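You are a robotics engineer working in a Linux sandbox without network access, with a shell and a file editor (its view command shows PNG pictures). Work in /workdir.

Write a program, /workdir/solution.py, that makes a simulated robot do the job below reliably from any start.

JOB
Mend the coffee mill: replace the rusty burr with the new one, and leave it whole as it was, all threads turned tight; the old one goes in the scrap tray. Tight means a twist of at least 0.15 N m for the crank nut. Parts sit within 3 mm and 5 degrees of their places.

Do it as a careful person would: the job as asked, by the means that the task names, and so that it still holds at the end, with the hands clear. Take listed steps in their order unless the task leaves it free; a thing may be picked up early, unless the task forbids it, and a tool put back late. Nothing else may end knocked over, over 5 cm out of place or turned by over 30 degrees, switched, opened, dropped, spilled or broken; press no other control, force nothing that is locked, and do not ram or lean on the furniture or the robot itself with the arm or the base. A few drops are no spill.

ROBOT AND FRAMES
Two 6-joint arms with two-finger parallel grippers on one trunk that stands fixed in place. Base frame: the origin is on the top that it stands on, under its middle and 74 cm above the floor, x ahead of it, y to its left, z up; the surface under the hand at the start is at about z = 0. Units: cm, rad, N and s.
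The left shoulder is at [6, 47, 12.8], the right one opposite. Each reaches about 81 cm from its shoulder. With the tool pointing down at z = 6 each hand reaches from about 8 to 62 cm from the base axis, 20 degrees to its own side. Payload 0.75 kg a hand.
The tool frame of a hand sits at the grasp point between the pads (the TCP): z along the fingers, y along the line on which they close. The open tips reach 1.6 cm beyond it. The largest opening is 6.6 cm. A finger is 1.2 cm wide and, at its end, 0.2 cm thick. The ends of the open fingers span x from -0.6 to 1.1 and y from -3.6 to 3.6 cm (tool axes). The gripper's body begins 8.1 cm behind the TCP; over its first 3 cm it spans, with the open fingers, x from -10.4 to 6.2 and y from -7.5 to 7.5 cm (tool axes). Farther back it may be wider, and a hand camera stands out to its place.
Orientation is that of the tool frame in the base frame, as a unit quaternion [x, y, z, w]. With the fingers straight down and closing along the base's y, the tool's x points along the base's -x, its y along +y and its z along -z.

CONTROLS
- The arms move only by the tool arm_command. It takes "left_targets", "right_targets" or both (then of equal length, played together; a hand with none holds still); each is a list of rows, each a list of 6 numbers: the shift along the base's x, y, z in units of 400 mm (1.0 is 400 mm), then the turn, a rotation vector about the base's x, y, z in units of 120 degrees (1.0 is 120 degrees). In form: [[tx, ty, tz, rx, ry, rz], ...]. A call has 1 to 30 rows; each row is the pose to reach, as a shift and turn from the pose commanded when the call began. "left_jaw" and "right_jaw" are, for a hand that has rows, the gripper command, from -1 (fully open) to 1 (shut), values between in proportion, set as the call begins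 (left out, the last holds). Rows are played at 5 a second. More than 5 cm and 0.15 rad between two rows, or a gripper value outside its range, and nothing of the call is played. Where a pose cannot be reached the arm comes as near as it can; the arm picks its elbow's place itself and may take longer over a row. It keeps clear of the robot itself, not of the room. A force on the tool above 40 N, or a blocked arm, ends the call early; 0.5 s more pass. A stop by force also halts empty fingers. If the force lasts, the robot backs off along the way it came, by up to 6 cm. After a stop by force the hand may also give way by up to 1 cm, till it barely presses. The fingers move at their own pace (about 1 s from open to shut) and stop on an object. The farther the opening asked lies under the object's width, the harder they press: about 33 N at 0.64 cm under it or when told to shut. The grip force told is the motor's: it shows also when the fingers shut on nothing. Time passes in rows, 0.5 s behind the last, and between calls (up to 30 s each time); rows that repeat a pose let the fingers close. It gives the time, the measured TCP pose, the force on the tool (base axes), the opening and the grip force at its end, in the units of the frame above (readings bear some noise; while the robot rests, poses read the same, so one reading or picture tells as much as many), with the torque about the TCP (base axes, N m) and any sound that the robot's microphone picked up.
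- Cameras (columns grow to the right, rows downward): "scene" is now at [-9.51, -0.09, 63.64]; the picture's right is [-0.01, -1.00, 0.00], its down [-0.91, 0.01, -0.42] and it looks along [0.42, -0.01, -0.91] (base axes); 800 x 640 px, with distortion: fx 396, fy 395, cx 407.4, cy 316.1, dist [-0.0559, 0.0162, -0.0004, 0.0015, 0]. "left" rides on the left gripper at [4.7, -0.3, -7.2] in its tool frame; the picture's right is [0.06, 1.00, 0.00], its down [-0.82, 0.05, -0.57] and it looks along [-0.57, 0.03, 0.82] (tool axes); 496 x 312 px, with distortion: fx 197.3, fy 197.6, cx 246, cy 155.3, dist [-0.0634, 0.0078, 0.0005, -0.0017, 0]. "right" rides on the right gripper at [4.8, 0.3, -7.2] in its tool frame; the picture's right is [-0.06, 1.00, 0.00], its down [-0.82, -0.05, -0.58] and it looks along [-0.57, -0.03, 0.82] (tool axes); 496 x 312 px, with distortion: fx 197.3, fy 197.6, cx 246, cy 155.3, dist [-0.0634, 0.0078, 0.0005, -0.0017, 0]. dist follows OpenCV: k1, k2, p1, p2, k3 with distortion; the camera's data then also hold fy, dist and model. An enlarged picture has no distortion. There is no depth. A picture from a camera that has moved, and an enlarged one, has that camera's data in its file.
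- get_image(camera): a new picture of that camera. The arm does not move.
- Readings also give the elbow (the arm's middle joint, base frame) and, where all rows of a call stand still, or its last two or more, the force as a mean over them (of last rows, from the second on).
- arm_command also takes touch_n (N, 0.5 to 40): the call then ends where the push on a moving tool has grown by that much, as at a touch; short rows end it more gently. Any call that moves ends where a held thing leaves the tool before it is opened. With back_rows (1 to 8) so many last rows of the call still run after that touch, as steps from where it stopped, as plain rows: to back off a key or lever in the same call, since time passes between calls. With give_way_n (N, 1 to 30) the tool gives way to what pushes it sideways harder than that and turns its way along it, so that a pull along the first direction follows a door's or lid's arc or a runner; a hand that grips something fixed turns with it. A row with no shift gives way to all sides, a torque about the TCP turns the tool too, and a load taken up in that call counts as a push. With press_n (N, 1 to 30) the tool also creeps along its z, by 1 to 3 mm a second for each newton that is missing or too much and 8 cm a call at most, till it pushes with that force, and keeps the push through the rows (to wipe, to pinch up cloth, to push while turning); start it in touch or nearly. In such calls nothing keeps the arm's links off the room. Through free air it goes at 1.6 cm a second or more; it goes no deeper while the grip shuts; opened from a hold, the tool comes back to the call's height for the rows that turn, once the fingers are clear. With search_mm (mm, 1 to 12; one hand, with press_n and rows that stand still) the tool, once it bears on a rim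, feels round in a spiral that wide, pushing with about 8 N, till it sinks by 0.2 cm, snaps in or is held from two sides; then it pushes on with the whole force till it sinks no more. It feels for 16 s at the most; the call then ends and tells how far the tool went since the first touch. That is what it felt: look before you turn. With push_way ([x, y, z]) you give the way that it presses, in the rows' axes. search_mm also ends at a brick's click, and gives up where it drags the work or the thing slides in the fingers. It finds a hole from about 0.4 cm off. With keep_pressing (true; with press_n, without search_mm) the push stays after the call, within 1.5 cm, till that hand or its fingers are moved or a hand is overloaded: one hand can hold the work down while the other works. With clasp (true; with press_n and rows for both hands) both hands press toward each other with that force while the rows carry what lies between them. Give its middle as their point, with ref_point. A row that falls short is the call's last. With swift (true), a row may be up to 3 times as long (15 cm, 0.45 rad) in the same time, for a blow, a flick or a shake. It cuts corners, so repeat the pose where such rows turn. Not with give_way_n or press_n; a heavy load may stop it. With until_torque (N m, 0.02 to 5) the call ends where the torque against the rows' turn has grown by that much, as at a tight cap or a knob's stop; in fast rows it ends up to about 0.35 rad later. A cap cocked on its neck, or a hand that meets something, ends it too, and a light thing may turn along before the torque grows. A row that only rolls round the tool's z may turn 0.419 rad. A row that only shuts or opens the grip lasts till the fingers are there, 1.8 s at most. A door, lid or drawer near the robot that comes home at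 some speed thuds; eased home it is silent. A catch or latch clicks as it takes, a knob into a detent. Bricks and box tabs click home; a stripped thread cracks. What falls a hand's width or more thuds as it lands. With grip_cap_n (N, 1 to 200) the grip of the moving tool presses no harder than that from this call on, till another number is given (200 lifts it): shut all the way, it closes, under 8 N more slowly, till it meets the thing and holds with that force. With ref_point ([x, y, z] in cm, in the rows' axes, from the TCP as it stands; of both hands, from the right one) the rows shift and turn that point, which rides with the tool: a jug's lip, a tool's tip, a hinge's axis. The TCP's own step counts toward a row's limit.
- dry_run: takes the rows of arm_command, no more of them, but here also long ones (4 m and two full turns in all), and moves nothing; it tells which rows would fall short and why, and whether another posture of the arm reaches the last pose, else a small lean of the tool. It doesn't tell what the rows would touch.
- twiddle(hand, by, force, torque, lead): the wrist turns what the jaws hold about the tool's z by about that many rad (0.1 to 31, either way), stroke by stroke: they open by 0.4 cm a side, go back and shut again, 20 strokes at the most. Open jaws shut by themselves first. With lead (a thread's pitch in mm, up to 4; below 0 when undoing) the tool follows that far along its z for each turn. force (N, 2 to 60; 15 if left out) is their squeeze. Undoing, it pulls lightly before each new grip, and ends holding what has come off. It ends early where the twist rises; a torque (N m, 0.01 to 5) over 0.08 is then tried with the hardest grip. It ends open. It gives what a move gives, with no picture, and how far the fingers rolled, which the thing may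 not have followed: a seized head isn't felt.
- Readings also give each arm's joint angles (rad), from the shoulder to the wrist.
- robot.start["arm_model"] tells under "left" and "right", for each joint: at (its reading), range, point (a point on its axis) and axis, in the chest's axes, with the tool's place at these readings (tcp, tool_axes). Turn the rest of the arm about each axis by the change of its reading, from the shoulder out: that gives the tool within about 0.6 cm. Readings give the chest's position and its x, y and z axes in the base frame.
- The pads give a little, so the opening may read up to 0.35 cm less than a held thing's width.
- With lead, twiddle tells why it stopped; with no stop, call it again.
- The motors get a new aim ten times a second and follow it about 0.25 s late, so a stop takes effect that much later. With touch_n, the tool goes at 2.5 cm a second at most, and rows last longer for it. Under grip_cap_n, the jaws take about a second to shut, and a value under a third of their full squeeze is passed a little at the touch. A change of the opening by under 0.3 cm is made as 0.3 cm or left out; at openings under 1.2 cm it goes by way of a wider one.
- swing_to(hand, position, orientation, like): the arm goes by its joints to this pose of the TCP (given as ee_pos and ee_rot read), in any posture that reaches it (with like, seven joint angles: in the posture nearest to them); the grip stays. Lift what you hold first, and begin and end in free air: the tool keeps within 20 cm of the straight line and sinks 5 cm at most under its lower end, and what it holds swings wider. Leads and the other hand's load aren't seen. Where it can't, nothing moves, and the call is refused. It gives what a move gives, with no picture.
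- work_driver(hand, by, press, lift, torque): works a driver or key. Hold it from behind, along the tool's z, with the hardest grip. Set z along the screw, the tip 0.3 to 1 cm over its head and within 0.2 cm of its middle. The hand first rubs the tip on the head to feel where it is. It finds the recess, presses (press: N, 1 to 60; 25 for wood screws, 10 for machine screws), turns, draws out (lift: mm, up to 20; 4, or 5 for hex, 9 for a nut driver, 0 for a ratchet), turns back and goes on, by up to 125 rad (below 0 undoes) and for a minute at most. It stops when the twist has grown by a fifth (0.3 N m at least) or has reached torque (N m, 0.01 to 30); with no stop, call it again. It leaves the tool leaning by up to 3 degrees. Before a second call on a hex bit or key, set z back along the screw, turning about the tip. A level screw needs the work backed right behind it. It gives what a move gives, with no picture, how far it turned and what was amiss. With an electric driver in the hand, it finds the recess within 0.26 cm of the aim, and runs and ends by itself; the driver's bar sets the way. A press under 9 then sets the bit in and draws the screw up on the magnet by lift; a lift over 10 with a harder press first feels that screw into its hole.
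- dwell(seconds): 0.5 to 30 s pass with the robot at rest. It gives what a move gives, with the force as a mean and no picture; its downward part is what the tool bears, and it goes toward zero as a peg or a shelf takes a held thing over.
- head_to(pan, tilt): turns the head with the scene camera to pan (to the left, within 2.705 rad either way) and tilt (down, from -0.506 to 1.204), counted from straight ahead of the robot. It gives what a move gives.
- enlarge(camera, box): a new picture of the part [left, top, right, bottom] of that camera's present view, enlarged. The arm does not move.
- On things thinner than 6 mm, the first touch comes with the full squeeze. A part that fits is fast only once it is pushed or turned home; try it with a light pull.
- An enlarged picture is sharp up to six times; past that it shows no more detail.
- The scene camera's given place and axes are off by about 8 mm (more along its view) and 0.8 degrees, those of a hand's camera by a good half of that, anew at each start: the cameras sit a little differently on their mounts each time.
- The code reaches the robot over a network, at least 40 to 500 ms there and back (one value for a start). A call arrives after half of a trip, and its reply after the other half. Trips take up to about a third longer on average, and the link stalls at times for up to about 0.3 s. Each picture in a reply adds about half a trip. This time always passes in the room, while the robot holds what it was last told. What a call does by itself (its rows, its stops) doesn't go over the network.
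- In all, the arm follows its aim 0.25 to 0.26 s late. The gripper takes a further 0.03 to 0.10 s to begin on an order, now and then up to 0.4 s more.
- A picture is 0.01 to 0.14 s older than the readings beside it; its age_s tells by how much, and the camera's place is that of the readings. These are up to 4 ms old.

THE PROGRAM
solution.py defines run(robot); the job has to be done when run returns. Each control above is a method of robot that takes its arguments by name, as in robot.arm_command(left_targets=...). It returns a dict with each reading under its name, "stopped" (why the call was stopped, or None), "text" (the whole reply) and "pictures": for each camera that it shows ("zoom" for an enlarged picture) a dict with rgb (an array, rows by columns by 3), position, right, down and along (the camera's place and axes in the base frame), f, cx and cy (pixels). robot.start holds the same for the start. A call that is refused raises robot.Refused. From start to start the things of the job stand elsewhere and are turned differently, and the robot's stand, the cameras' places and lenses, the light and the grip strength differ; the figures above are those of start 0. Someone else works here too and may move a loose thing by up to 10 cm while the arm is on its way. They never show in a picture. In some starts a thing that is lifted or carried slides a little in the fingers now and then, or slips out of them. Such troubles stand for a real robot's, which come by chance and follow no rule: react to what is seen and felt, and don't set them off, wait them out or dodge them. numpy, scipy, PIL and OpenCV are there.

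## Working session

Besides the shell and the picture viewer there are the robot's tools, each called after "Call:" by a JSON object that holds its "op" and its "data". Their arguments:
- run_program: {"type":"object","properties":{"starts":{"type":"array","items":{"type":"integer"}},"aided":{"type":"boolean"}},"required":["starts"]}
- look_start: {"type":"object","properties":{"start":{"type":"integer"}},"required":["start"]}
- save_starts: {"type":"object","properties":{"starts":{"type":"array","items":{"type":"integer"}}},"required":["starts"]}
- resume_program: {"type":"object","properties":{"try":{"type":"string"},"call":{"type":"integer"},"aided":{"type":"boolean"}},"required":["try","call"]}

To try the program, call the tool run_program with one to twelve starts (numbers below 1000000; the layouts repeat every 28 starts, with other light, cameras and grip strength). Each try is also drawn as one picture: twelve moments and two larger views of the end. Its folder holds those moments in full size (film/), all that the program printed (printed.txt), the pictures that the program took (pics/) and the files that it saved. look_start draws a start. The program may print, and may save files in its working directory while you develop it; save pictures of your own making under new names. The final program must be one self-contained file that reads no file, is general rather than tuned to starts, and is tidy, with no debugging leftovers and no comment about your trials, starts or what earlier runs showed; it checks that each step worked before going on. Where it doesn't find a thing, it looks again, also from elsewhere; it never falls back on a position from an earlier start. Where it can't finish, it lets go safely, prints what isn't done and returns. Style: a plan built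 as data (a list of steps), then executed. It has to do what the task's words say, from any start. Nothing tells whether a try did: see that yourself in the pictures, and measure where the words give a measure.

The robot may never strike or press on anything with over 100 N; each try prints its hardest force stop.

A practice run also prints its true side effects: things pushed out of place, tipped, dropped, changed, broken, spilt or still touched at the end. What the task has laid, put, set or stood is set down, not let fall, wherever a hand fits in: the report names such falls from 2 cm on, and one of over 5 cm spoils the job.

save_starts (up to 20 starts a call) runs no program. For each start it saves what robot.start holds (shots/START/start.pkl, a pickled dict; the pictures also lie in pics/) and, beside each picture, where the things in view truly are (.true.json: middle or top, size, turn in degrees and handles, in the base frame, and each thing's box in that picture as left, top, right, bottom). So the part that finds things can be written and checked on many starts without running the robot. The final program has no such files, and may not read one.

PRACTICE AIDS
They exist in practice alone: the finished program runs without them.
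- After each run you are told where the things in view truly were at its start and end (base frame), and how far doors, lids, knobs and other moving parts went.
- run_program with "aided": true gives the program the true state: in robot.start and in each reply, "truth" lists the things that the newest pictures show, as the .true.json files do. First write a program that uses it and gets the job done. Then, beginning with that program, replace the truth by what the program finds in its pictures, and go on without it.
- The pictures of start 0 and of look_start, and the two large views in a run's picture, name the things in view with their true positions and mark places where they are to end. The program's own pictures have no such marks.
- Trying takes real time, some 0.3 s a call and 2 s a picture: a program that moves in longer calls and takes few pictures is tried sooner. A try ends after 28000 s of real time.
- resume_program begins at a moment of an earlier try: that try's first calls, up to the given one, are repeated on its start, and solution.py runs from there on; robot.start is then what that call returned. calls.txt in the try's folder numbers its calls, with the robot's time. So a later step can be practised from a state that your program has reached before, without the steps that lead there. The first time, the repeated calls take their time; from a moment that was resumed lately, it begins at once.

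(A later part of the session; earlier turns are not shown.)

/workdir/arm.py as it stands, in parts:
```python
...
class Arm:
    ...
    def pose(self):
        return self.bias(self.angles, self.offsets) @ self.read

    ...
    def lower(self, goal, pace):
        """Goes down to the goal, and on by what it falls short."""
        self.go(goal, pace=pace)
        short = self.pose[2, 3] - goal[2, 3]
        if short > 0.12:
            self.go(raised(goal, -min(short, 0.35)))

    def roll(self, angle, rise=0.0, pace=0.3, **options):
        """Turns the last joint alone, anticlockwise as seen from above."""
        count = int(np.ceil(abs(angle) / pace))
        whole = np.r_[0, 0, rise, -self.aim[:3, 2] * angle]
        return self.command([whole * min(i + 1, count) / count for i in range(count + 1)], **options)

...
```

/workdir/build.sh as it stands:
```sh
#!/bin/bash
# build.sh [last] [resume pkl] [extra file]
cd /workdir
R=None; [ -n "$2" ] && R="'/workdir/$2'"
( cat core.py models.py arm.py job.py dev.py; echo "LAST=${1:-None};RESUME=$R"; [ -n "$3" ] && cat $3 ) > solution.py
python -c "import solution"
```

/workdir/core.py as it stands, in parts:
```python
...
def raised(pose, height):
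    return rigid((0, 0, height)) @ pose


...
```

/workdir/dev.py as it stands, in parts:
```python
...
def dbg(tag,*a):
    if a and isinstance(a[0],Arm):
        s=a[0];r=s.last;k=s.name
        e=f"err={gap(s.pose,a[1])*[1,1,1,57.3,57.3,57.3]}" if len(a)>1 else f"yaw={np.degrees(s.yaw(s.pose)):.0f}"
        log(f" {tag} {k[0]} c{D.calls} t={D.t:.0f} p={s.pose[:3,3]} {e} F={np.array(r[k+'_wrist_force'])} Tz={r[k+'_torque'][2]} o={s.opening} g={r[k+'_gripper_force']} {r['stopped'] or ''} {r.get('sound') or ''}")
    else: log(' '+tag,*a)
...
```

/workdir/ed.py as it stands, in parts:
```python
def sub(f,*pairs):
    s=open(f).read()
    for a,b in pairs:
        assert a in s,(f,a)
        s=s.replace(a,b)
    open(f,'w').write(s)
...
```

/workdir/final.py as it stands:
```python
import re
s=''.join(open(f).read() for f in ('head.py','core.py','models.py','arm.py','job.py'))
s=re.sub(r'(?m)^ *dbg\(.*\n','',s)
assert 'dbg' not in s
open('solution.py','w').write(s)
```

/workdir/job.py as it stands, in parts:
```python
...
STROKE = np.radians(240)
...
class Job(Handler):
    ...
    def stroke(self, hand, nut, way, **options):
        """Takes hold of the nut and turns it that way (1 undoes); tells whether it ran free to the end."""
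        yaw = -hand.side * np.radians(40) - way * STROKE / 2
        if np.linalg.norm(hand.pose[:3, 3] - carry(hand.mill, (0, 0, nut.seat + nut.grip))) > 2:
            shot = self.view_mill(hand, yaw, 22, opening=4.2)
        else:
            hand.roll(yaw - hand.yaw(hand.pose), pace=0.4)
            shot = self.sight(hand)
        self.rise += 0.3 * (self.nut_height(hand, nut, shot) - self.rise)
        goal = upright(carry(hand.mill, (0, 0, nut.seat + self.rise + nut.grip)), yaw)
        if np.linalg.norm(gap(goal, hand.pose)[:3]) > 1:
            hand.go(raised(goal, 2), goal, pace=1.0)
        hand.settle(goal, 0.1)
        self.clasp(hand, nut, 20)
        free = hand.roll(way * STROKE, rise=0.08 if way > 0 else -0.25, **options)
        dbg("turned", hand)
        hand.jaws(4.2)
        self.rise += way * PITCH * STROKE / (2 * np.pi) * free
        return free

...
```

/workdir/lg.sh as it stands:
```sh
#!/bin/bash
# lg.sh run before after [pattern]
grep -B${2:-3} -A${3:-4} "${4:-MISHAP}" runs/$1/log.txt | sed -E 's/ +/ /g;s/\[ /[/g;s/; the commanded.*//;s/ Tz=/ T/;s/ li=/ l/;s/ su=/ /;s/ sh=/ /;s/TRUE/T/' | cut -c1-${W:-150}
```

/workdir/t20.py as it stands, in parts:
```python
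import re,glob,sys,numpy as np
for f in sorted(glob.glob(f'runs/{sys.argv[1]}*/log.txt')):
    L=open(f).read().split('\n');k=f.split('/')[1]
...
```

```bash
cd /workdir && python - <<'E'
from ed import sub
sub('job.py','''        free = hand.roll(way * STROKE, rise=0.08 if way > 0 else -0.25, **options)
        dbg("turned", hand)
''','''        height = hand.pose[2, 3]
        free = hand.roll(way * STROKE, rise=0.08 * way - 0.17, **options)
        dbg("turned", hand)
        if hand.pose[2, 3] > height + 0.22:
            hand.lower(raised(hand.pose, height - hand.pose[2, 3]), 0.3)
            dbg("lowered", hand)
''')
E
cat ed.py; for f in runs/0[23]*/log.txt; do awk -v f=$f '/^STEP/{s=$0} /left the tool|not in the fingers|sits badly/{if($0~/MISHAP/){print f, s, substr($0,1,70); print "     prev:", substr(p,1,110)}} {p=$0}' $f; done | sed 's/runs\///;s/\/log.txt//' | tail -50
```

```text
def sub(f,*pairs):
    s=open(f).read()
    for a,b in pairs:
        assert a in s,(f,a)
        s=s.replace(a,b)
    open(f,'w').write(s)
def cut(f,a,b,new):
    s=open(f).read();i=s.index(a);j=s.index(b,i+1) if b else len(s);open(f,'w').write(s[:i]+new+s[j:])
022_start0 STEP 12 install crank call=293 t=540 pics=80  MISHAP install crank stopped in row 5 (right hand): the held thing le
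     prev:  shut r c298 t=551 p=[ 29.57 -10.31   1.77] yaw=-2 F=[2.5 2.6 0.6] Tz=-0.02 o=2.35 g=13.0  
023_start3 STEP 3 park crank call=108 t=213 pics=24  MISHAP park crank stopped in row 22 (left hand): the held thing left 
     prev:  spot 15.97 [12.35 19.  ] 1.28
023_start4 STEP 3 park crank call=109 t=264 pics=25  MISHAP park crank the crank sits badly in the fingers
     prev:   p29 held crank sh=0.38 su=47 li=0.13 [0.13 0.1  1.92] [  0.6  -0.6 110.5] TRUE [5.2, 18.9, 4.3] y180 t3 z2.5
023_start4 STEP 12 install crank call=305 t=670 pics=85  MISHAP install crank stopped in row 5 (left hand): the held thing lef
     prev:   p87 held crank sh=0.70 su=88 li=0.33 [ 0.   -0.04  1.8 ] [  1.4  -0.4 113.3] TRUE [23.8, 18.8, 4.3] y179 t3 
023_start9 STEP 4 park ring call=128 t=279 pics=29  MISHAP park ring stopped in row 10 (left hand): the held thing left t
     prev:    TEXT 140 heard: thud
023_start9 STEP 11 install ring call=314 t=612 pics=85  MISHAP install ring stopped in row 5 (left hand): the held thing left
     prev:   p87 held ring sh=0.81 su=84 li=1.00 [0.12 0.05 1.8 ] [  0.1  -0.2 179.9] TRUE [21.0, 18.9, 3.4] y150 t180 z2
025_start5 STEP 1 unscrew nut call=21 t=45 pics=8  MISHAP unscrew nut stopped in row 2 (right hand): the held thing left
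     prev: T cmd=-44.5 read=-42.8 Tz=0.25 o=2.16 [(' mill', 90.0), ('opper', 90.0), (' ring', 89.0), ('crank', 89.0), ('k
025_start5 STEP 1 unscrew nut call=21 t=45 pics=8  MISHAP unscrew nut stopped in row 2 (right hand): the held thing left
     prev: T cmd=-34.2 read=-32.4 Tz=0.08 o=1.65 [(' mill', 92.0), ('opper', 92.0), (' ring', 91.0), ('crank', 91.0), ('k
025_start5 STEP 1 unscrew nut call=21 t=45 pics=8  MISHAP unscrew nut stopped in row 2 (right hand): the held thing left
     prev: T cmd=-34.1 read=-32.4 Tz=0.14 o=1.65 [(' mill', 95.0), ('opper', 95.0), (' ring', 94.0), ('crank', 93.0), ('k
026_start0 STEP 1 unscrew nut call=19 t=43 pics=7  MISHAP unscrew nut stopped in row 7 (right hand): the held thing left
     prev:  shut r c94 t=195 p=[14.9  -5.22 18.56] yaw=-80 F=[2.7 6.3 3. ] Tz=0.06 o=2.33 g=19.1  
026_start3 STEP 8 install new burr call=184 t=333 pics=48  MISHAP install new burr stopped in row 5 (right hand): the held thing
     prev:  spot 31.33 [34.11  0.54] 1.34
026_start4 STEP 3 park crank call=109 t=261 pics=25  MISHAP park crank the crank sits badly in the fingers
     prev:   p29 held crank sh=0.32 su=40 li=0.12 [0.13 0.1  1.8 ] [  0.2  -1.3 111.8] TRUE [5.3, 18.8, 4.2] y-180 t3 z2.
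026_start4 STEP 8 install new burr call=193 t=430 pics=52  MISHAP install new burr stopped in row 5 (right hand): the held thing
     prev:  shut r c199 t=444 p=[ 22.02 -34.25   4.12] yaw=-10 F=[-2.6  0.2 -0.7] Tz=-0.01 o=1.65 g=33.3  
027_start0 STEP 6 park hopper call=289 t=518 pics=68  MISHAP park hopper stopped in row 9 (right hand): the held thing left
     prev:   p87 held hopper sh=0.73 su=118 li=1.00 [ 0.11 -0.    5.28] [   0.9    0.4 -179.5] TRUE [-5.9, -11.7, 5.5] y1
029_start4 STEP 4 park ring call=132 t=300 pics=38  MISHAP stopped in row 5 (left hand): the held thing left the tool; th
     prev:  shut l c137 t=312 p=[14.57  5.56 15.16] yaw=0 F=[ 1.9 -2.9  0.3] Tz=0.0 o=3.7 g=32.1  
030_start29 STEP 4 park ring call=211 t=351 pics=78  MISHAP stopped in row 8 (right hand): the held thing left the tool; t
     prev:  shut r c216 t=361 p=[14.37 -4.8  15.19] yaw=1 F=[-0.3  3.3  1.2] Tz=-0.03 o=3.7 g=32.7  
031_start29 STEP 6 park hopper call=171 t=285 pics=44  MISHAP stopped in row 5 (right hand): the held thing left the tool; t
     prev:  shut r c177 t=296 p=[14.21 -4.89 12.56] yaw=1 F=[0.  7.3 2.8] Tz=-0.02 o=1.74 g=32.8  Traceback (most recent call last):
  File "<stdin>", line 2, in <module>
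  File "/workdir/ed.py", line 3, in sub
    for a,b in pairs:
        ^^^
ValueError: too many values to unpack (expected 2)
```

```bash
cd /workdir && python - <<'E'
from ed import sub
sub('job.py',('''        free = hand.roll(way * STROKE, rise=0.08 if way > 0 else -0.25, **options)
        dbg("turned", hand)
''','''        height = hand.pose[2, 3]
        free = hand.roll(way * STROKE, rise=0.08 * way - 0.17, **options)
        dbg("turned", hand)
        if hand.pose[2, 3] > height + 0.22:
            hand.lower(raised(hand.pose, height - hand.pose[2, 3]), 0.3)
            dbg("lowered", hand)
'''))
E
./build.sh 16 "" x3.py
```

```text
(no output)
```

Call:
{"op": "run_program", "data": {"starts": [42,46,47,48,49,50], "aided": true}}

```text
start 42: the program ran to its end; ended at 732 s after 428 calls; force stops 3, the hardest at 47 N; side effects: none; picture: runs/032_start42/film.png
truly, at the start (base frame, cm): coffee mill middle [14.5, 0.0, 8.6], turned 90.0 degrees; new burr middle [22.8, -31.7, 1.9], turned -110.0 degrees; bean hopper middle [14.5, 0.0, 10.1], turned 90.0 degrees; setting ring middle [14.5, 0.0, 14.0], turned 90.0 degrees; mill crank middle [14.5, 2.2, 16.0], turned 90.0 degrees; crank nut middle [14.5, 0.0, 16.7], turned 90.0 degrees; rusty burr middle [14.5, 0.0, 8.8], turned 90.0 degrees; scrap tray top [25.0, 31.3, 0.4], turned 86.0 degrees; scrap tray middle [25.0, 31.3, 1.3], turned 86.0 degrees; spares tray middle [18.8, -29.1, 0.8], turned 115.0 degrees
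truly, at the end (base frame, cm): coffee mill middle [13.5, 1.2, 8.6], turned 79.0 degrees; new burr middle [13.5, 1.3, 8.8], turned -130.0 degrees; bean hopper middle [13.5, 1.3, 10.1], turned 63.0 degrees; spacer sleeve middle [36.7, -2.9, 0.8], turned 132.0 degrees; setting ring middle [14.7, -21.7, 0.5], turned 20.0 degrees; mill crank middle [10.3, -14.5, 1.5], turned 26.0 degrees; crank nut middle [25.3, -11.3, 0.9], turned 23.0 degrees; rusty burr middle [24.8, 32.2, 1.7], turned 158.0 degrees; scrap tray top [25.0, 31.3, 0.4], turned 86.0 degrees; scrap tray middle [25.0, 31.3, 1.3], turned 86.0 degrees; spares tray middle [18.8, -29.1, 0.8], turned 115.0 degrees
mishap: stopped in row 10 (right hand): the force on the tool passed its limit at 47 N (the readings are from after the stop); the commanded pose is now the measured one
mishap: stopped in row 11 (right hand): the force on the tool passed its limit at 40 N (the readings are from after the stop); the commanded pose is now the measured one
mishap: stopped in row 11 (right hand): the force on the tool passed its limit at 40 N (the readings are from after the stop); the commanded pose is now the measured one
mishap: there is no room for the sleeve
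mishap: there is no room for the sleeve
mishap: there is no room for the sleeve
mishap: there is no room for the sleeve
mishap: there is no room for the sleeve
mishap: there is no room for the sleeve
mishap: there is no room for the sleeve
mishap: there is no room for the sleeve

start 46: the program ran to its end; ended at 354 s after 182 calls; force stops 0; side effects: none; picture: runs/032_start46/film.png
truly, at the start (base frame, cm): coffee mill middle [24.5, 5.0, 8.6], turned 90.0 degrees; new burr middle [31.0, -26.4, 1.9], turned 32.0 degrees; bean hopper middle [24.5, 5.0, 10.1], turned 90.0 degrees; setting ring middle [24.5, 5.0, 14.0], turned 90.0 degrees; mill crank middle [24.5, 7.2, 16.0], turned 90.0 degrees; crank nut middle [24.5, 5.0, 16.7], turned 90.0 degrees; rusty burr middle [24.5, 5.0, 8.8], turned 90.0 degrees; scrap tray top [24.3, 36.3, 0.4], turned 73.0 degrees; scrap tray middle [24.3, 36.3, 1.3], turned 73.0 degrees; spares tray middle [28.1, -29.5, 0.8], turned 128.0 degrees
truly, at the end (base frame, cm): coffee mill middle [24.5, 5.0, 8.6], turned 90.0 degrees; new burr middle [31.0, -26.4, 1.9], turned 32.0 degrees; bean hopper middle [24.6, 5.0, 10.4], turned 87.0 degrees; setting ring middle [24.5, 5.0, 14.3], turned 88.0 degrees; mill crank middle [25.1, 7.3, 16.5], turned 76.0 degrees; crank nut middle [39.2, 24.4, 1.2], turned 96.0 degrees; rusty burr middle [24.5, 5.0, 8.8], turned 90.0 degrees; scrap tray top [24.3, 36.3, 0.4], turned 73.0 degrees; scrap tray middle [24.3, 36.3, 1.3], turned 73.0 degrees; spares tray middle [28.1, -29.5, 0.8], turned 128.0 degrees
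mishap: the mill is not where it was
mishap: the mill is not where it was
mishap: the mill is not where it was
mishap: the mill is not where it was
mishap: the mill is not where it was
mishap: the mill is not where it was
mishap: the mill is not where it was

start 47: the program ran to its end; ended at 395 s after 252 calls; force stops 1, the hardest at 49 N; side effects: none; picture: runs/032_start47/film.png
truly, at the start (base frame, cm): coffee mill middle [14.5, 5.0, 8.6], turned 90.0 degrees; new burr middle [15.9, -27.7, 1.9], turned 169.0 degrees; bean hopper middle [14.5, 5.0, 10.1], turned 90.0 degrees; setting ring middle [14.5, 5.0, 14.0], turned 90.0 degrees; mill crank middle [14.5, 7.2, 16.0], turned 90.0 degrees; crank nut middle [14.5, 5.0, 16.7], turned 90.0 degrees; rusty burr middle [14.5, 5.0, 8.8], turned 90.0 degrees; scrap tray top [26.4, 34.5, 0.4], turned 112.0 degrees; scrap tray middle [26.4, 34.5, 1.3], turned 112.0 degrees; spares tray middle [15.2, -24.9, 0.8], turned 94.0 degrees
truly, at the end (base frame, cm): coffee mill middle [14.5, 5.0, 8.6], turned 90.0 degrees; new burr middle [21.6, -0.3, 2.0], turned 109.0 degrees; bean hopper middle [20.7, 14.2, 3.5], turned 113.0 degrees; spacer sleeve middle [28.1, 9.9, 0.9], turned 90.0 degrees; setting ring middle [29.4, 6.0, 0.5], turned 106.0 degrees; mill crank middle [12.1, 22.8, 1.5], turned 141.0 degrees; crank nut middle [22.8, 3.7, 1.2], turned -161.0 degrees; rusty burr middle [23.2, 32.4, 1.9], turned 106.0 degrees; scrap tray top [26.4, 34.5, 0.4], turned 112.0 degrees; scrap tray middle [26.4, 34.5, 1.3], turned 112.0 degrees; spares tray middle [15.2, -24.9, 0.8], turned 94.0 degrees
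mishap: stopped in row 10 (left hand): the force on the tool passed its limit at 49 N (the readings are from after the stop); the commanded pose is now the measured one

start 48: the program ran to its end; ended at 1145 s after 626 calls; force stops 1, the hardest at 40 N; side effects: none; picture: runs/032_start48/film.png
truly, at the start (base frame, cm): coffee mill middle [19.5, 0.0, 8.6], turned 90.0 degrees; new burr middle [33.2, -25.1, 1.5], turned 124.0 degrees; bean hopper middle [19.5, 0.0, 10.1], turned 90.0 degrees; setting ring middle [19.5, 0.0, 14.0], turned 90.0 degrees; mill crank middle [19.5, 2.2, 16.0], turned 90.0 degrees; crank nut middle [19.5, 0.0, 16.7], turned 90.0 degrees; rusty burr middle [19.5, 0.0, 8.8], turned 90.0 degrees; scrap tray top [25.2, 30.9, 0.4], turned 92.0 degrees; scrap tray middle [25.2, 30.9, 1.3], turned 92.0 degrees; spares tray middle [21.3, -31.1, 0.8], turned 105.0 degrees
truly, at the end (base frame, cm): 
mishap: stopped in row 10 (right hand): the force on the tool passed its limit at 40 N (the readings are from after the stop); the commanded pose is now the measured one
mishap: the hopper is not to be seen
mishap: the hopper is not to be seen
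mishap: the sleeve does not go over the spindle
mishap: the ring is not to be seen
mishap: the ring is not to be seen
mishap: the ring is not to be seen
mishap: the ring is not to be seen
mishap: the ring is not to be seen
mishap: the ring is not to be seen
mishap: the ring is not to be seen

start 49: the program ran to its end; ended at 454 s after 228 calls; force stops 0; side effects: none; picture: runs/032_start49/film.png
truly, at the start (base frame, cm): coffee mill middle [19.5, 5.0, 8.6], turned 90.0 degrees; new burr middle [26.7, -20.6, 1.9], turned -50.0 degrees; bean hopper middle [19.5, 5.0, 10.1], turned 90.0 degrees; setting ring middle [19.5, 5.0, 14.0], turned 90.0 degrees; mill crank middle [19.5, 7.2, 16.0], turned 90.0 degrees; crank nut middle [19.5, 5.0, 16.7], turned 90.0 degrees; rusty burr middle [19.5, 5.0, 8.8], turned 90.0 degrees; scrap tray top [28.0, 34.1, 0.4], turned 124.0 degrees; scrap tray middle [28.0, 34.1, 1.3], turned 124.0 degrees; spares tray middle [23.7, -22.9, 0.8], turned 99.0 degrees
truly, at the end (base frame, cm): coffee mill middle [19.5, 5.0, 8.6], turned 90.0 degrees; new burr middle [40.6, 1.1, 1.3], turned -92.0 degrees; bean hopper middle [15.9, 14.9, 2.8], turned 99.0 degrees; spacer sleeve middle [35.5, 8.0, 0.9], turned 0.0 degrees; setting ring middle [37.6, 13.1, 1.9], turned 9.0 degrees; mill crank middle [24.3, 19.0, 1.5], turned 153.0 degrees; crank nut middle [27.5, 2.3, 1.2], turned -179.0 degrees; rusty burr middle [32.1, 33.6, 1.9], turned 79.0 degrees; scrap tray top [28.1, 34.1, 0.4], turned 124.0 degrees; spares tray middle [23.7, -22.9, 0.8], turned 99.0 degrees; scrap tray middle [28.1, 34.1, 1.3], turned 124.0 degrees

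start 50: the program ran to its end; ended at 650 s after 402 calls; force stops 1, the hardest at 51 N; side effects: none; picture: runs/032_start50/film.png
truly, at the start (base frame, cm): coffee mill middle [14.5, 5.0, 8.6], turned 90.0 degrees; new burr middle [18.6, -26.5, 1.9], turned -119.0 degrees; bean hopper middle [14.5, 5.0, 10.1], turned 90.0 degrees; setting ring middle [14.5, 5.0, 14.0], turned 90.0 degrees; mill crank middle [14.5, 7.2, 16.0], turned 90.0 degrees; crank nut middle [14.5, 5.0, 16.7], turned 90.0 degrees; rusty burr middle [14.5, 5.0, 8.8], turned 90.0 degrees; scrap tray top [21.7, 31.8, 0.4], turned 98.0 degrees; scrap tray middle [21.7, 31.8, 1.3], turned 98.0 degrees; spares tray middle [16.3, -24.2, 0.8], turned 94.0 degrees
truly, at the end (base frame, cm): coffee mill middle [14.5, 5.0, 8.6], turned 90.0 degrees; new burr middle [18.2, -27.2, 1.9], turned -108.0 degrees; bean hopper middle [27.8, 10.8, 3.3], turned 77.0 degrees; spacer sleeve middle [14.4, 19.8, 0.9], turned 90.0 degrees; setting ring middle [8.6, 19.9, 0.5], turned 74.0 degrees; mill crank middle [19.1, 19.6, 1.5], turned 158.0 degrees; crank nut middle [29.2, 6.9, 1.2], turned 171.0 degrees; rusty burr middle [25.2, 33.8, 1.7], turned 100.0 degrees; scrap tray top [21.8, 31.8, 0.4], turned 98.0 degrees; scrap tray middle [21.8, 31.8, 1.3], turned 98.0 degrees; spares tray middle [16.3, -24.2, 0.8], turned 94.0 degrees
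mishap: stopped in row 9 (left hand): the force on the tool passed its limit at 51 N (the readings are from after the stop); the commanded pose is now the measured one
mishap: stopped in row 5 (right hand): the held thing left the tool; the commanded pose is now the measured one
mishap: the fingers missed the new burr
mishap: the fingers do not get round the new burr
mishap: the fingers missed the new burr
mishap: the fingers missed the new burr
mishap: the fingers missed the new burr
mishap: the fingers missed the new burr
```

```bash
cd /workdir; W=140 ./lg.sh 032_start46 9 2 | head -40; for s in 47 49; do echo == $s; tail -12 runs/032_start$s/log.txt | cut -c1-170; done
```

```text
 p26 mill l 0.88 86 d=[-0.03 -0. -0.01 0.02 0.03 -0.04] at=[24.13 5.08 -0.01] 0.8 T [24.5, 5.0, 8.6] y90 t0 z0.0
 choose left [37.3 11.98 1.73] [-0.01 1.55] 14.79 14.79 14.79
 TEXT 107 left hand would fall short: row 8, 9 (row 8: joint 5 at its end (1 is at the shoulder); short by 0.1 cm and 0.087 rad; no clear po
DROPPED nut
STEP 3 park crank call=112 t=213 pics=27
 p28 mill l FAIL 0.55 86 d=[0.05 0.01 -0. -0.06 -0.04 0.08] at=[24.13 5.08 -0.01] 0.8 T [24.5, 5.0, 8.6] y90 t0 z0.0
 p28 mill l FAILSHIFTED 0.55 86 d=[0.05 0. -0. -0.05 -0.04 0.1 ] at=[24.13 5.08 -0.01] 0.8 T [24.5, 5.0, 8.6] y90 t0 z0.0
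 p29 mill l FAIL 0.57 88 d=[0.02 0.03 -0.01 -0.01 -0.03 0.06] at=[24.13 5.08 -0.01] 0.8 T [24.5, 5.0, 8.6] y90 t0 z0.0
 p29 mill l FAILSHIFTED 0.57 88 d=[0.02 0.04 -0.01 -0.02 -0.04 0.08] at=[24.13 5.08 -0.01] 0.8 T [24.5, 5.0, 8.6] y90 t0 z0.0
 MISHAP the mill is not where it was
 scene mill [25.22 5.53 0. ] 0.82
 p31 mill l FAIL 0.56 86 d=[-0. 0.02 0.03 0. 0.02 0.04] at=[24.13 5.08 -0.01] 0.8 T [24.5, 5.0, 8.6] y90 t0 z0.0
 p31 mill l FAILSHIFTED 0.56 86 d=[-0. 0.02 0.03 -0. 0.02 0.05] at=[24.13 5.08 -0.01] 0.8 T [24.5, 5.0, 8.6] y90 t0 z0.0
 p32 mill l FAIL 0.58 89 d=[-0.01 0.07 0.01 0.11 0.05 0.03] at=[24.13 5.08 -0.01] 0.8 T [24.5, 5.0, 8.6] y90 t0 z0.0
 p32 mill l FAILSHIFTED 0.59 90 d=[-0.02 0.08 0.02 0.08 0.04 0.04] at=[24.13 5.08 -0.01] 0.8 T [24.5, 5.0, 8.6] y90 t0 z0.0
 MISHAP the mill is not where it was
 scene mill [25.21 5.53 0. ] 0.9
 p34 mill l FAIL 0.57 87 d=[-0. 0.01 0.01 -0.01 0.05 0.05] at=[24.13 5.08 -0.01] 0.8 T [24.5, 5.0, 8.6] y90 t0 z0.0
 p34 mill l FAILSHIFTED 0.57 87 d=[-0. 0.01 0.02 -0. 0.05 0.07] at=[24.13 5.08 -0.01] 0.8 T [24.5, 5.0, 8.6] y90 t0 z0.0
 p35 mill l FAIL 0.59 90 d=[-0.04 0.06 -0.02 0.06 0.04 0.01] at=[24.13 5.08 -0.01] 0.8 T [24.5, 5.0, 8.6] y90 t0 z0.0
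 p35 mill l FAILSHIFTED 0.59 89 d=[-0.05 0.06 -0.01 0.03 0.03 0.02] at=[24.13 5.08 -0.01] 0.8 T [24.5, 5.0, 8.6] y90 t0 z0.0
 MISHAP the mill is not where it was
 scene mill [25.21 5.53 0. ] 0.86
 p37 mill l FAIL 0.56 86 d=[0.02 -0. 0.02 -0.03 0.01 0.08] at=[24.13 5.08 -0.01] 0.8 T [24.5, 5.0, 8.6] y90 t0 z0.0
 p37 mill l FAILSHIFTED 0.57 86 d=[0.03 -0. 0.02 -0.02 0.02 0.1 ] at=[24.13 5.08 -0.01] 0.8 T [24.5, 5.0, 8.6] y90 t0 z0.0
 p38 mill l FAIL 0.58 88 d=[-0. 0.02 -0. 0.02 0.02 0.04] at=[24.13 5.08 -0.01] 0.8 T [24.5, 5.0, 8.6] y90 t0 z0.0
 p38 mill l FAILSHIFTED 0.58 88 d=[-0. 0.02 0. 0.01 0.02 0.06] at=[24.13 5.08 -0.01] 0.8 T [24.5, 5.0, 8.6] y90 t0 z0.0
 MISHAP the mill is not where it was
 scene mill [25.21 5.53 0. ] 0.92
 p40 mill l FAIL 0.56 86 d=[0.02 -0.01 0.02 -0.04 0.01 0.04] at=[24.13 5.08 -0.01] 0.8 T [24.5, 5.0, 8.6] y90 t0 z0.0
 p40 mill l FAILSHIFTED 0.56 86 d=[0.03 -0.01 0.02 -0.03 0.02 0.05] at=[24.13 5.08 -0.01] 0.8 T [24.5, 5.0, 8.6] y90 t0 z0.0
 p41 mill l FAIL 0.59 90 d=[0.01 0.01 0.01 0.01 0.01 0.02] at=[24.13 5.08 -0.01] 0.8 T [24.5, 5.0, 8.6] y90 t0 z0.0
 p41 mill l FAILSHIFTED 0.59 90 d=[0.01 0.01 0.01 0.02 0. 0.05] at=[24.13 5.08 -0.01] 0.8 T [24.5, 5.0, 8.6] y90 t0 z0.0
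 MISHAP the mill is not where it was
 scene mill [25.23 5.53 0. ] 0.86
 p43 mill l FAIL 0.56 87 d=[0.03 -0.02 0.04 -0.06 0.03 0.04] at=[24.13 5.08 -0.01] 0.8 T [24.5, 5.0, 8.6] y90 t0 z0.0
 p43 mill l FAILSHIFTED 0.56 86 d=[0.03 -0.02 0.03 -0.05 0.04 0.05] at=[24.13 5.08 -0.01] 0.8 T [24.5, 5.0, 8.6] y90 t0 z0.0
 p44 mill l FAIL 0.57 87 d=[0. -0.01 0.02 -0.03 0.03 0.02] at=[24.13 5.08 -0.01] 0.8 T [24.5, 5.0, 8.6] y90 t0 z0.0
 p44 mill l FAILSHIFTED 0.57 88 d=[0. -0.02 0.02 -0.03 0.04 0.04] at=[24.13 5.08 -0.01] 0.8 T [24.5, 5.0, 8.6] y90 t0 z0.0
 MISHAP the mill is not where it was
== 47
    ~~~~~~^^
  File "solution.py", line 1788, in action
    getattr(self, step)(self.parts[name])
    ~~~~~~~~~~~~~~~~~~~^^^^^^^^^^^^^^^^^^
  File "solution.py", line 1917, in install
    s.take(s.worker,part);s.put_aside(s.worker)
    ~~~~~~^^^^^^^^^^^^^^^
  File "solution.py", line 1494, in take
    part.place = rigid(hand.mill[:3, 3] - other.mill[:3, 3]) @ part.place
                 ~~~~~~~~~~~~~~~~~~~~~~~~~~~~~~~~~~~~~~~~~~~~^~~~~~~~~~~~
ValueError: matmul: Input operand 1 does not have enough dimensions (has 0, gufunc core with signature (n?,k),(k,m?)->(n?,m?) requires 1)

== 49
    ~~~~~~^^
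  File "solution.py", line 1788, in action
    getattr(self, step)(self.parts[name])
    ~~~~~~~~~~~~~~~~~~~^^^^^^^^^^^^^^^^^^
  File "solution.py", line 1917, in install
    s.take(s.worker,part);s.put_aside(s.worker)
    ~~~~~~^^^^^^^^^^^^^^^
  File "solution.py", line 1494, in take
    part.place = rigid(hand.mill[:3, 3] - other.mill[:3, 3]) @ part.place
                 ~~~~~~~~~~~~~~~~~~~~~~~~~~~~~~~~~~~~~~~~~~~~^~~~~~~~~~~~
ValueError: matmul: Input operand 1 does not have enough dimensions (has 0, gufunc core with signature (n?,k),(k,m?)->(n?,m?) requires 1)
```

```bash
cd /workdir && grep -v "TEXT.*short" runs/032_start42/log.txt > /tmp/l; grep -B7 -A1 MISHAP /tmp/l | sed -E 's/ +/ /g;s/\[ /[/g;s/; the commanded.*//;s/TRUE/T/' | cut -c1-150 | head -60
```

```text
 p31 mill r sh=0.88 su=101 d=[-0.04 -0.07 0.01 -0.14 0.03 -0.16] at=[14.27 0.22 0.01] -0.4 T [14.5, 0.0, 8.6] y90 t0 z0.0
 p31 see nut sh=0.86 su=78 [14.32 0.24 16.57] [-0.5 0. -0.4] T [14.5, 0.0, 17.5] y19 t0 z16.6
 at r c101 t=207 p=[14.45 0.34 18.63] err=[0.03 0.12 0.1 0.13 0.07 -0.05] F=[-0.1 2.5 -0.2] Tz=-0.01 o=4.2 g=0.1 
 shut r c102 t=208 p=[14.52 0.28 18.64] yaw=-0 F=[1.5 6.1 1.5] Tz=0.04 o=2.32 g=33.1 
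 p32 held nut sh=0.59 su=43 [0.18 0. 2.1 ] [1.5 0.4 180. ] T [14.4, -0.1, 19.8] y23 t0 z19.0
 p33 mill r sh=0.85 su=61 d=[0.01 0.01 -0.02 -0.01 0.07 -0.06] at=[14.3 0.24 -0.01] -0.4 T [14.5, 0.0, 8.6] y90 t0 z0.0
 choose right [16.63 -15.22 2.1 ] [0.01 1.57] 15.58 15.58 15.58
 MISHAP stopped in row 10 (right hand): the force on the tool passed its limit at 47 N (the readings are from after the stop)
 choose right [16.63 -15.22 2.1 ] [0.01 1.57] 15.58 15.58 15.58
--
STEP 3 park crank call=143 t=264 pics=43
 p44 mill r sh=0.81 su=120 d=[0.03 -0.01 0.02 0.19 0.01 -0. ] at=[14.34 0.2 0. ] -0.4 T [14.5, 0.0, 8.6] y90 t0 z0.0
 p44 see crank sh=0.69 su=88 [14.4 0.21 14.45] [-2.2 -0.3 0.7] T [14.5, 2.3, 15.9] y90 t5 z14.1
 at r c148 t=274 p=[14.4 0.48 16.36] err=[0. 0.14 0.03 0.36 -0.09 -0.03] F=[0.6 2.8 1.1] Tz=0.0 o=3.92 g=0.0 
 shut r c149 t=276 p=[14.43 0.44 16.23] yaw=68 F=[0.9 11.4 6.5] Tz=-0.01 o=2.17 g=32.5 
 p45 held crank sh=0.65 su=73 [0.3 -0.01 1.83] [-3. -0.8 -109.6] T [14.5, 2.1, 20.3] y90 t5 z18.4
 choose right [14.51 -15.4 1.85] [-0.02 3.08] 14.88 14.88 14.88
 MISHAP stopped in row 11 (right hand): the force on the tool passed its limit at 40 N (the readings are from after the stop)
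 choose right [12.11 -15.4 1.85] [-0.02 3.08] 18.71 18.71 18.71
--
 choose right [22.91 -31.39 3.75] [8.98 0. ] 0.08 0.08 0.08
 p70 r loose new burr r3 sh=0.89 sc=1.02 up [22.79 -31.47 0.16] y9 T [22.8, -31.7, 1.9] y-110 t0 z0.4
 choose right [22.94 -31.45 3.91] [9.02 0. ] 0.08 0.08 0.08
 at r c263 t=472 p=[22.91 -31.43 3.97] err=[-0.03 0.02 0.07 0.07 -0.21 -0.03] F=[2.6 0.9 -0.9] Tz=0.0 o=3.37 g=0.1 
 shut r c264 t=473 p=[22.91 -31.43 3.97] yaw=9 F=[-0.5 -0.1 -0.5] Tz=-0.04 o=1.64 g=32.8 
 p71 held new burr sh=0.79 su=122 [0.14 0. 3.73] [-1. -0.2 179.5] T [22.5, -31.7, 4.8] y-110 t0 z3.3
 choose right [12.48 -12.79 3.73] [0. 0.98] 21.73 21.73 21.73
 MISHAP stopped in row 11 (right hand): the force on the tool passed its limit at 40 N (the readings are from after the stop)
 choose right [10.08 -18.39 3.73] [0. 0.98] 21.71 21.71 21.71
--
 choose right [35.85 -2.96 4.05] [-0. 0.] 0.0 0.0 0.0
 p105 r loose sleeve r4 sh=0.77 sc=1.13 next=0.64 (90, 0) [37.16 -2.21 0.75] y-48 T [36.7, -3.1, 0.8] y133 t90 z-0.3
 choose right [36.17 -3.11 1.53] [42.18 48.7 ] 1.07 10.38 6.95
 p106 r loose sleeve r2 sh=0.73 sc=0.97 next=0.38 (90, 0) [35.73 -3.64 0.78] y134 T [36.7, -3.1, 0.8] y133 t90 z-0.3
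 at r c394 t=690 p=[36.08 -3.33 1.63] err=[-0.09 -0.22 0.1 -0.2 0.43 0. ] F=[-2.5 -4.9 -1.4] Tz=-0.06 o=3.4 g=0.1 
 shut r c395 t=691 p=[36.09 -3.28 1.73] yaw=42 F=[-2. -2.5 -0.5] Tz=-0.03 o=1.57 g=32.5 
 choose none right
 MISHAP there is no room for the sleeve
 choose none right
 MISHAP there is no room for the sleeve
 choose none right
 MISHAP there is no room for the sleeve
 choose none right
 MISHAP there is no room for the sleeve
 choose none right
 MISHAP there is no room for the sleeve
 choose none right
 MISHAP there is no room for the sleeve
 choose none right
 MISHAP there is no room for the sleeve
GAVE UP
 choose none right
 MISHAP there is no room for the sleeve
END call=428 t=732 pics=114 [-0.32 0.38 -0.41 -0.11 -1.14 2.88] [-0.22 -0.03 0.14 1.23 -0.06 -0.58]
```

```bash
cd /workdir && python final.py && python -c "import solution" && head -12 solution.py && wc solution.py
```

```text
"""Mends the coffee mill: takes it apart, swaps the rusty burr for the new one and builds it up again.

Things are found by fitting their outlines to edges in the pictures. Each sight of the mill also
corrects the arm's joint offsets, so that a part can be lowered over the spindle by eye.
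PLAN lists the steps; each checks its own result and is begun again after a mishap.
"""
import copy
from collections import namedtuple

import cv2
import numpy as np
from scipy.ndimage import distance_transform_edt, gaussian_filter1d
 1794 10499 85703 solution.py
```

Call:
{"op": "run_program", "data": {"starts": [100,101,102,103,104,105]}}

```text
start 100: the program ran to its end; ended at 812 s after 499 calls; force stops 0; side effects: none; picture: runs/033_start100/film.png
truly, at the start (base frame, cm): coffee mill middle [14.5, 5.0, 8.6], turned 90.0 degrees; new burr middle [24.8, -29.0, 1.9], turned -71.0 degrees; bean hopper middle [14.5, 5.0, 10.1], turned 90.0 degrees; setting ring middle [14.5, 5.0, 14.0], turned 90.0 degrees; mill crank middle [14.5, 7.2, 16.0], turned 90.0 degrees; crank nut middle [14.5, 5.0, 16.7], turned 90.0 degrees; rusty burr middle [14.5, 5.0, 8.8], turned 90.0 degrees; scrap tray top [28.0, 34.4, 0.4], turned 91.0 degrees; scrap tray middle [28.0, 34.4, 1.3], turned 91.0 degrees; spares tray middle [20.5, -29.0, 0.8], turned 120.0 degrees
truly, at the end (base frame, cm): coffee mill middle [14.5, 5.0, 8.6], turned 90.0 degrees; new burr middle [14.5, 5.0, 8.8], turned -60.0 degrees; bean hopper middle [14.5, 5.0, 10.1], turned 89.0 degrees; setting ring middle [14.5, 4.9, 14.0], turned 89.0 degrees; mill crank middle [14.5, 7.2, 16.0], turned 88.0 degrees; crank nut middle [14.5, 5.0, 16.7], turned 91.0 degrees; rusty burr middle [25.8, 33.9, 1.9], turned 90.0 degrees; scrap tray top [28.0, 34.4, 0.4], turned 91.0 degrees; scrap tray middle [28.0, 34.4, 1.3], turned 91.0 degrees; spares tray middle [20.5, -29.0, 0.8], turned 120.0 degrees
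mishap: the fingers missed the new burr
done

start 101: the program ran to its end; ended at 882 s after 477 calls; force stops 0; side effects: none; picture: runs/033_start101/film.png
truly, at the start (base frame, cm): coffee mill middle [19.5, 0.0, 8.6], turned 90.0 degrees; new burr middle [29.6, -30.9, 1.9], turned 174.0 degrees; bean hopper middle [19.5, 0.0, 10.1], turned 90.0 degrees; spacer sleeve middle [19.5, 0.0, 12.6], turned 90.0 degrees; setting ring middle [19.5, 0.0, 14.0], turned 90.0 degrees; mill crank middle [19.5, 2.2, 16.0], turned 90.0 degrees; crank nut middle [19.5, 0.0, 16.7], turned 90.0 degrees; rusty burr middle [19.5, 0.0, 8.8], turned 90.0 degrees; scrap tray top [26.6, 29.1, 0.4], turned 115.0 degrees; scrap tray middle [26.6, 29.1, 1.3], turned 115.0 degrees; spares tray middle [25.0, -33.8, 0.8], turned 82.0 degrees
truly, at the end (base frame, cm): coffee mill middle [19.5, 0.0, 8.6], turned 90.0 degrees; new burr middle [19.5, 0.1, 8.8], turned -180.0 degrees; bean hopper middle [19.5, 0.1, 10.1], turned 89.0 degrees; spacer sleeve middle [19.5, 0.0, 12.6], turned 88.0 degrees; setting ring middle [19.5, 0.0, 14.0], turned 88.0 degrees; mill crank middle [19.5, 2.2, 16.0], turned 88.0 degrees; crank nut middle [19.5, 0.0, 16.7], turned 32.0 degrees; rusty burr middle [25.3, 28.7, 1.9], turned 90.0 degrees; scrap tray top [26.6, 29.1, 0.4], turned 115.0 degrees; spares tray middle [25.0, -33.8, 0.8], turned 82.0 degrees; scrap tray middle [26.6, 29.1, 1.3], turned 115.0 degrees
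done

start 102: the program ran to its end; ended at 721 s after 455 calls; force stops 0; side effects: none; picture: runs/033_start102/film.png
truly, at the start (base frame, cm): coffee mill middle [24.5, 5.0, 8.6], turned 90.0 degrees; new burr middle [31.0, -26.4, 1.9], turned 32.0 degrees; bean hopper middle [24.5, 5.0, 10.1], turned 90.0 degrees; setting ring middle [24.5, 5.0, 14.0], turned 90.0 degrees; mill crank middle [24.5, 7.2, 16.0], turned 90.0 degrees; crank nut middle [24.5, 5.0, 16.7], turned 90.0 degrees; rusty burr middle [24.5, 5.0, 8.8], turned 90.0 degrees; scrap tray top [24.3, 36.3, 0.4], turned 73.0 degrees; scrap tray middle [24.3, 36.3, 1.3], turned 73.0 degrees; spares tray middle [28.1, -29.5, 0.8], turned 128.0 degrees
truly, at the end (base frame, cm): coffee mill middle [24.5, 5.0, 8.6], turned 90.0 degrees; new burr middle [24.5, 4.9, 8.8], turned 30.0 degrees; bean hopper middle [24.6, 5.0, 10.1], turned 89.0 degrees; setting ring middle [24.5, 5.0, 14.0], turned 88.0 degrees; mill crank middle [24.5, 7.2, 16.0], turned 90.0 degrees; crank nut middle [24.5, 5.0, 16.7], turned 155.0 degrees; rusty burr middle [24.2, 36.1, 1.9], turned 90.0 degrees; scrap tray top [24.3, 36.3, 0.4], turned 73.0 degrees; scrap tray middle [24.3, 36.3, 1.3], turned 73.0 degrees; spares tray middle [28.1, -29.5, 0.8], turned 128.0 degrees
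mishap: stopped in row 6 (left hand): the held thing left the tool; the commanded pose is now the measured one
done

start 103: the program ran to its end; ended at 771 s after 452 calls; force stops 0; side effects: none; picture: runs/033_start103/film.png
truly, at the start (base frame, cm): coffee mill middle [14.5, 5.0, 8.6], turned 90.0 degrees; new burr middle [15.9, -27.7, 1.9], turned 169.0 degrees; bean hopper middle [14.5, 5.0, 10.1], turned 90.0 degrees; setting ring middle [14.5, 5.0, 14.0], turned 90.0 degrees; mill crank middle [14.5, 7.2, 16.0], turned 90.0 degrees; crank nut middle [14.5, 5.0, 16.7], turned 90.0 degrees; rusty burr middle [14.5, 5.0, 8.8], turned 90.0 degrees; scrap tray top [26.4, 34.5, 0.4], turned 112.0 degrees; scrap tray middle [26.4, 34.5, 1.3], turned 112.0 degrees; spares tray middle [15.2, -24.9, 0.8], turned 94.0 degrees
truly, at the end (base frame, cm): coffee mill middle [14.5, 5.0, 8.6], turned 90.0 degrees; new burr middle [14.4, 4.9, 8.8], turned 180.0 degrees; bean hopper middle [14.4, 5.0, 10.1], turned 90.0 degrees; setting ring middle [14.4, 5.0, 14.0], turned 89.0 degrees; mill crank middle [14.5, 7.2, 16.0], turned 89.0 degrees; crank nut middle [14.5, 5.0, 16.7], turned 127.0 degrees; rusty burr middle [26.6, 34.3, 1.9], turned 89.0 degrees; scrap tray top [26.5, 34.5, 0.4], turned 112.0 degrees; scrap tray middle [26.5, 34.5, 1.3], turned 112.0 degrees; spares tray middle [15.2, -24.9, 0.8], turned 94.0 degrees
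done

start 104: the program ran to its end; ended at 846 s after 440 calls; force stops 0; side effects: none; picture: runs/033_start104/film.png
truly, at the start (base frame, cm): coffee mill middle [19.5, 0.0, 8.6], turned 90.0 degrees; new burr middle [33.2, -25.0, 1.5], turned 124.0 degrees; bean hopper middle [19.5, 0.0, 10.1], turned 90.0 degrees; setting ring middle [19.5, 0.0, 14.0], turned 90.0 degrees; mill crank middle [19.5, 2.2, 16.0], turned 90.0 degrees; crank nut middle [19.5, 0.0, 16.7], turned 90.0 degrees; rusty burr middle [19.5, 0.0, 8.8], turned 90.0 degrees; scrap tray top [25.2, 30.9, 0.4], turned 92.0 degrees; scrap tray middle [25.2, 30.9, 1.3], turned 92.0 degrees; spares tray middle [21.3, -31.1, 0.8], turned 105.0 degrees
truly, at the end (base frame, cm): coffee mill middle [19.5, -0.1, 8.6], turned 90.0 degrees; new burr middle [19.5, -0.1, 8.8], turned 120.0 degrees; bean hopper middle [19.5, -0.1, 10.1], turned 90.0 degrees; setting ring middle [19.5, -0.1, 14.0], turned 89.0 degrees; mill crank middle [19.5, 2.2, 16.0], turned 91.0 degrees; crank nut middle [19.5, -0.1, 16.7], turned -44.0 degrees; rusty burr middle [24.5, 30.3, 1.9], turned 90.0 degrees; scrap tray top [25.2, 30.9, 0.4], turned 92.0 degrees; scrap tray middle [25.2, 30.9, 1.3], turned 92.0 degrees; spares tray middle [21.3, -31.1, 0.8], turned 105.0 degrees
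done

start 105: the program ran to its end; ended at 788 s after 539 calls; force stops 0; side effects: none; picture: runs/033_start105/film.png
truly, at the start (base frame, cm): coffee mill middle [19.5, 5.0, 8.6], turned 90.0 degrees; new burr middle [26.7, -20.6, 1.9], turned -50.0 degrees; bean hopper middle [19.5, 5.0, 10.1], turned 90.0 degrees; setting ring middle [19.5, 5.0, 14.0], turned 90.0 degrees; mill crank middle [19.5, 7.2, 16.0], turned 90.0 degrees; crank nut middle [19.5, 5.0, 16.7], turned 90.0 degrees; rusty burr middle [19.5, 5.0, 8.8], turned 90.0 degrees; scrap tray top [28.0, 34.1, 0.4], turned 124.0 degrees; scrap tray middle [28.0, 34.1, 1.3], turned 124.0 degrees; spares tray middle [23.7, -22.9, 0.8], turned 99.0 degrees
truly, at the end (base frame, cm): coffee mill middle [19.5, 5.0, 8.6], turned 90.0 degrees; new burr middle [19.6, 5.0, 8.8], turned -60.0 degrees; bean hopper middle [19.6, 5.0, 10.1], turned 90.0 degrees; setting ring middle [19.5, 4.9, 14.0], turned 89.0 degrees; mill crank middle [19.6, 7.2, 16.0], turned 88.0 degrees; crank nut middle [19.5, 5.0, 16.7], turned 111.0 degrees; rusty burr middle [27.9, 33.3, 1.9], turned 89.0 degrees; scrap tray top [28.0, 34.1, 0.4], turned 124.0 degrees; scrap tray middle [28.0, 34.1, 1.3], turned 124.0 degrees; spares tray middle [23.7, -23.0, 0.8], turned 99.0 degrees
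mishap: stopped in row 5 (right hand): the held thing left the tool; the commanded pose is now the measured one
mishap: the fingers missed the new burr
done
```

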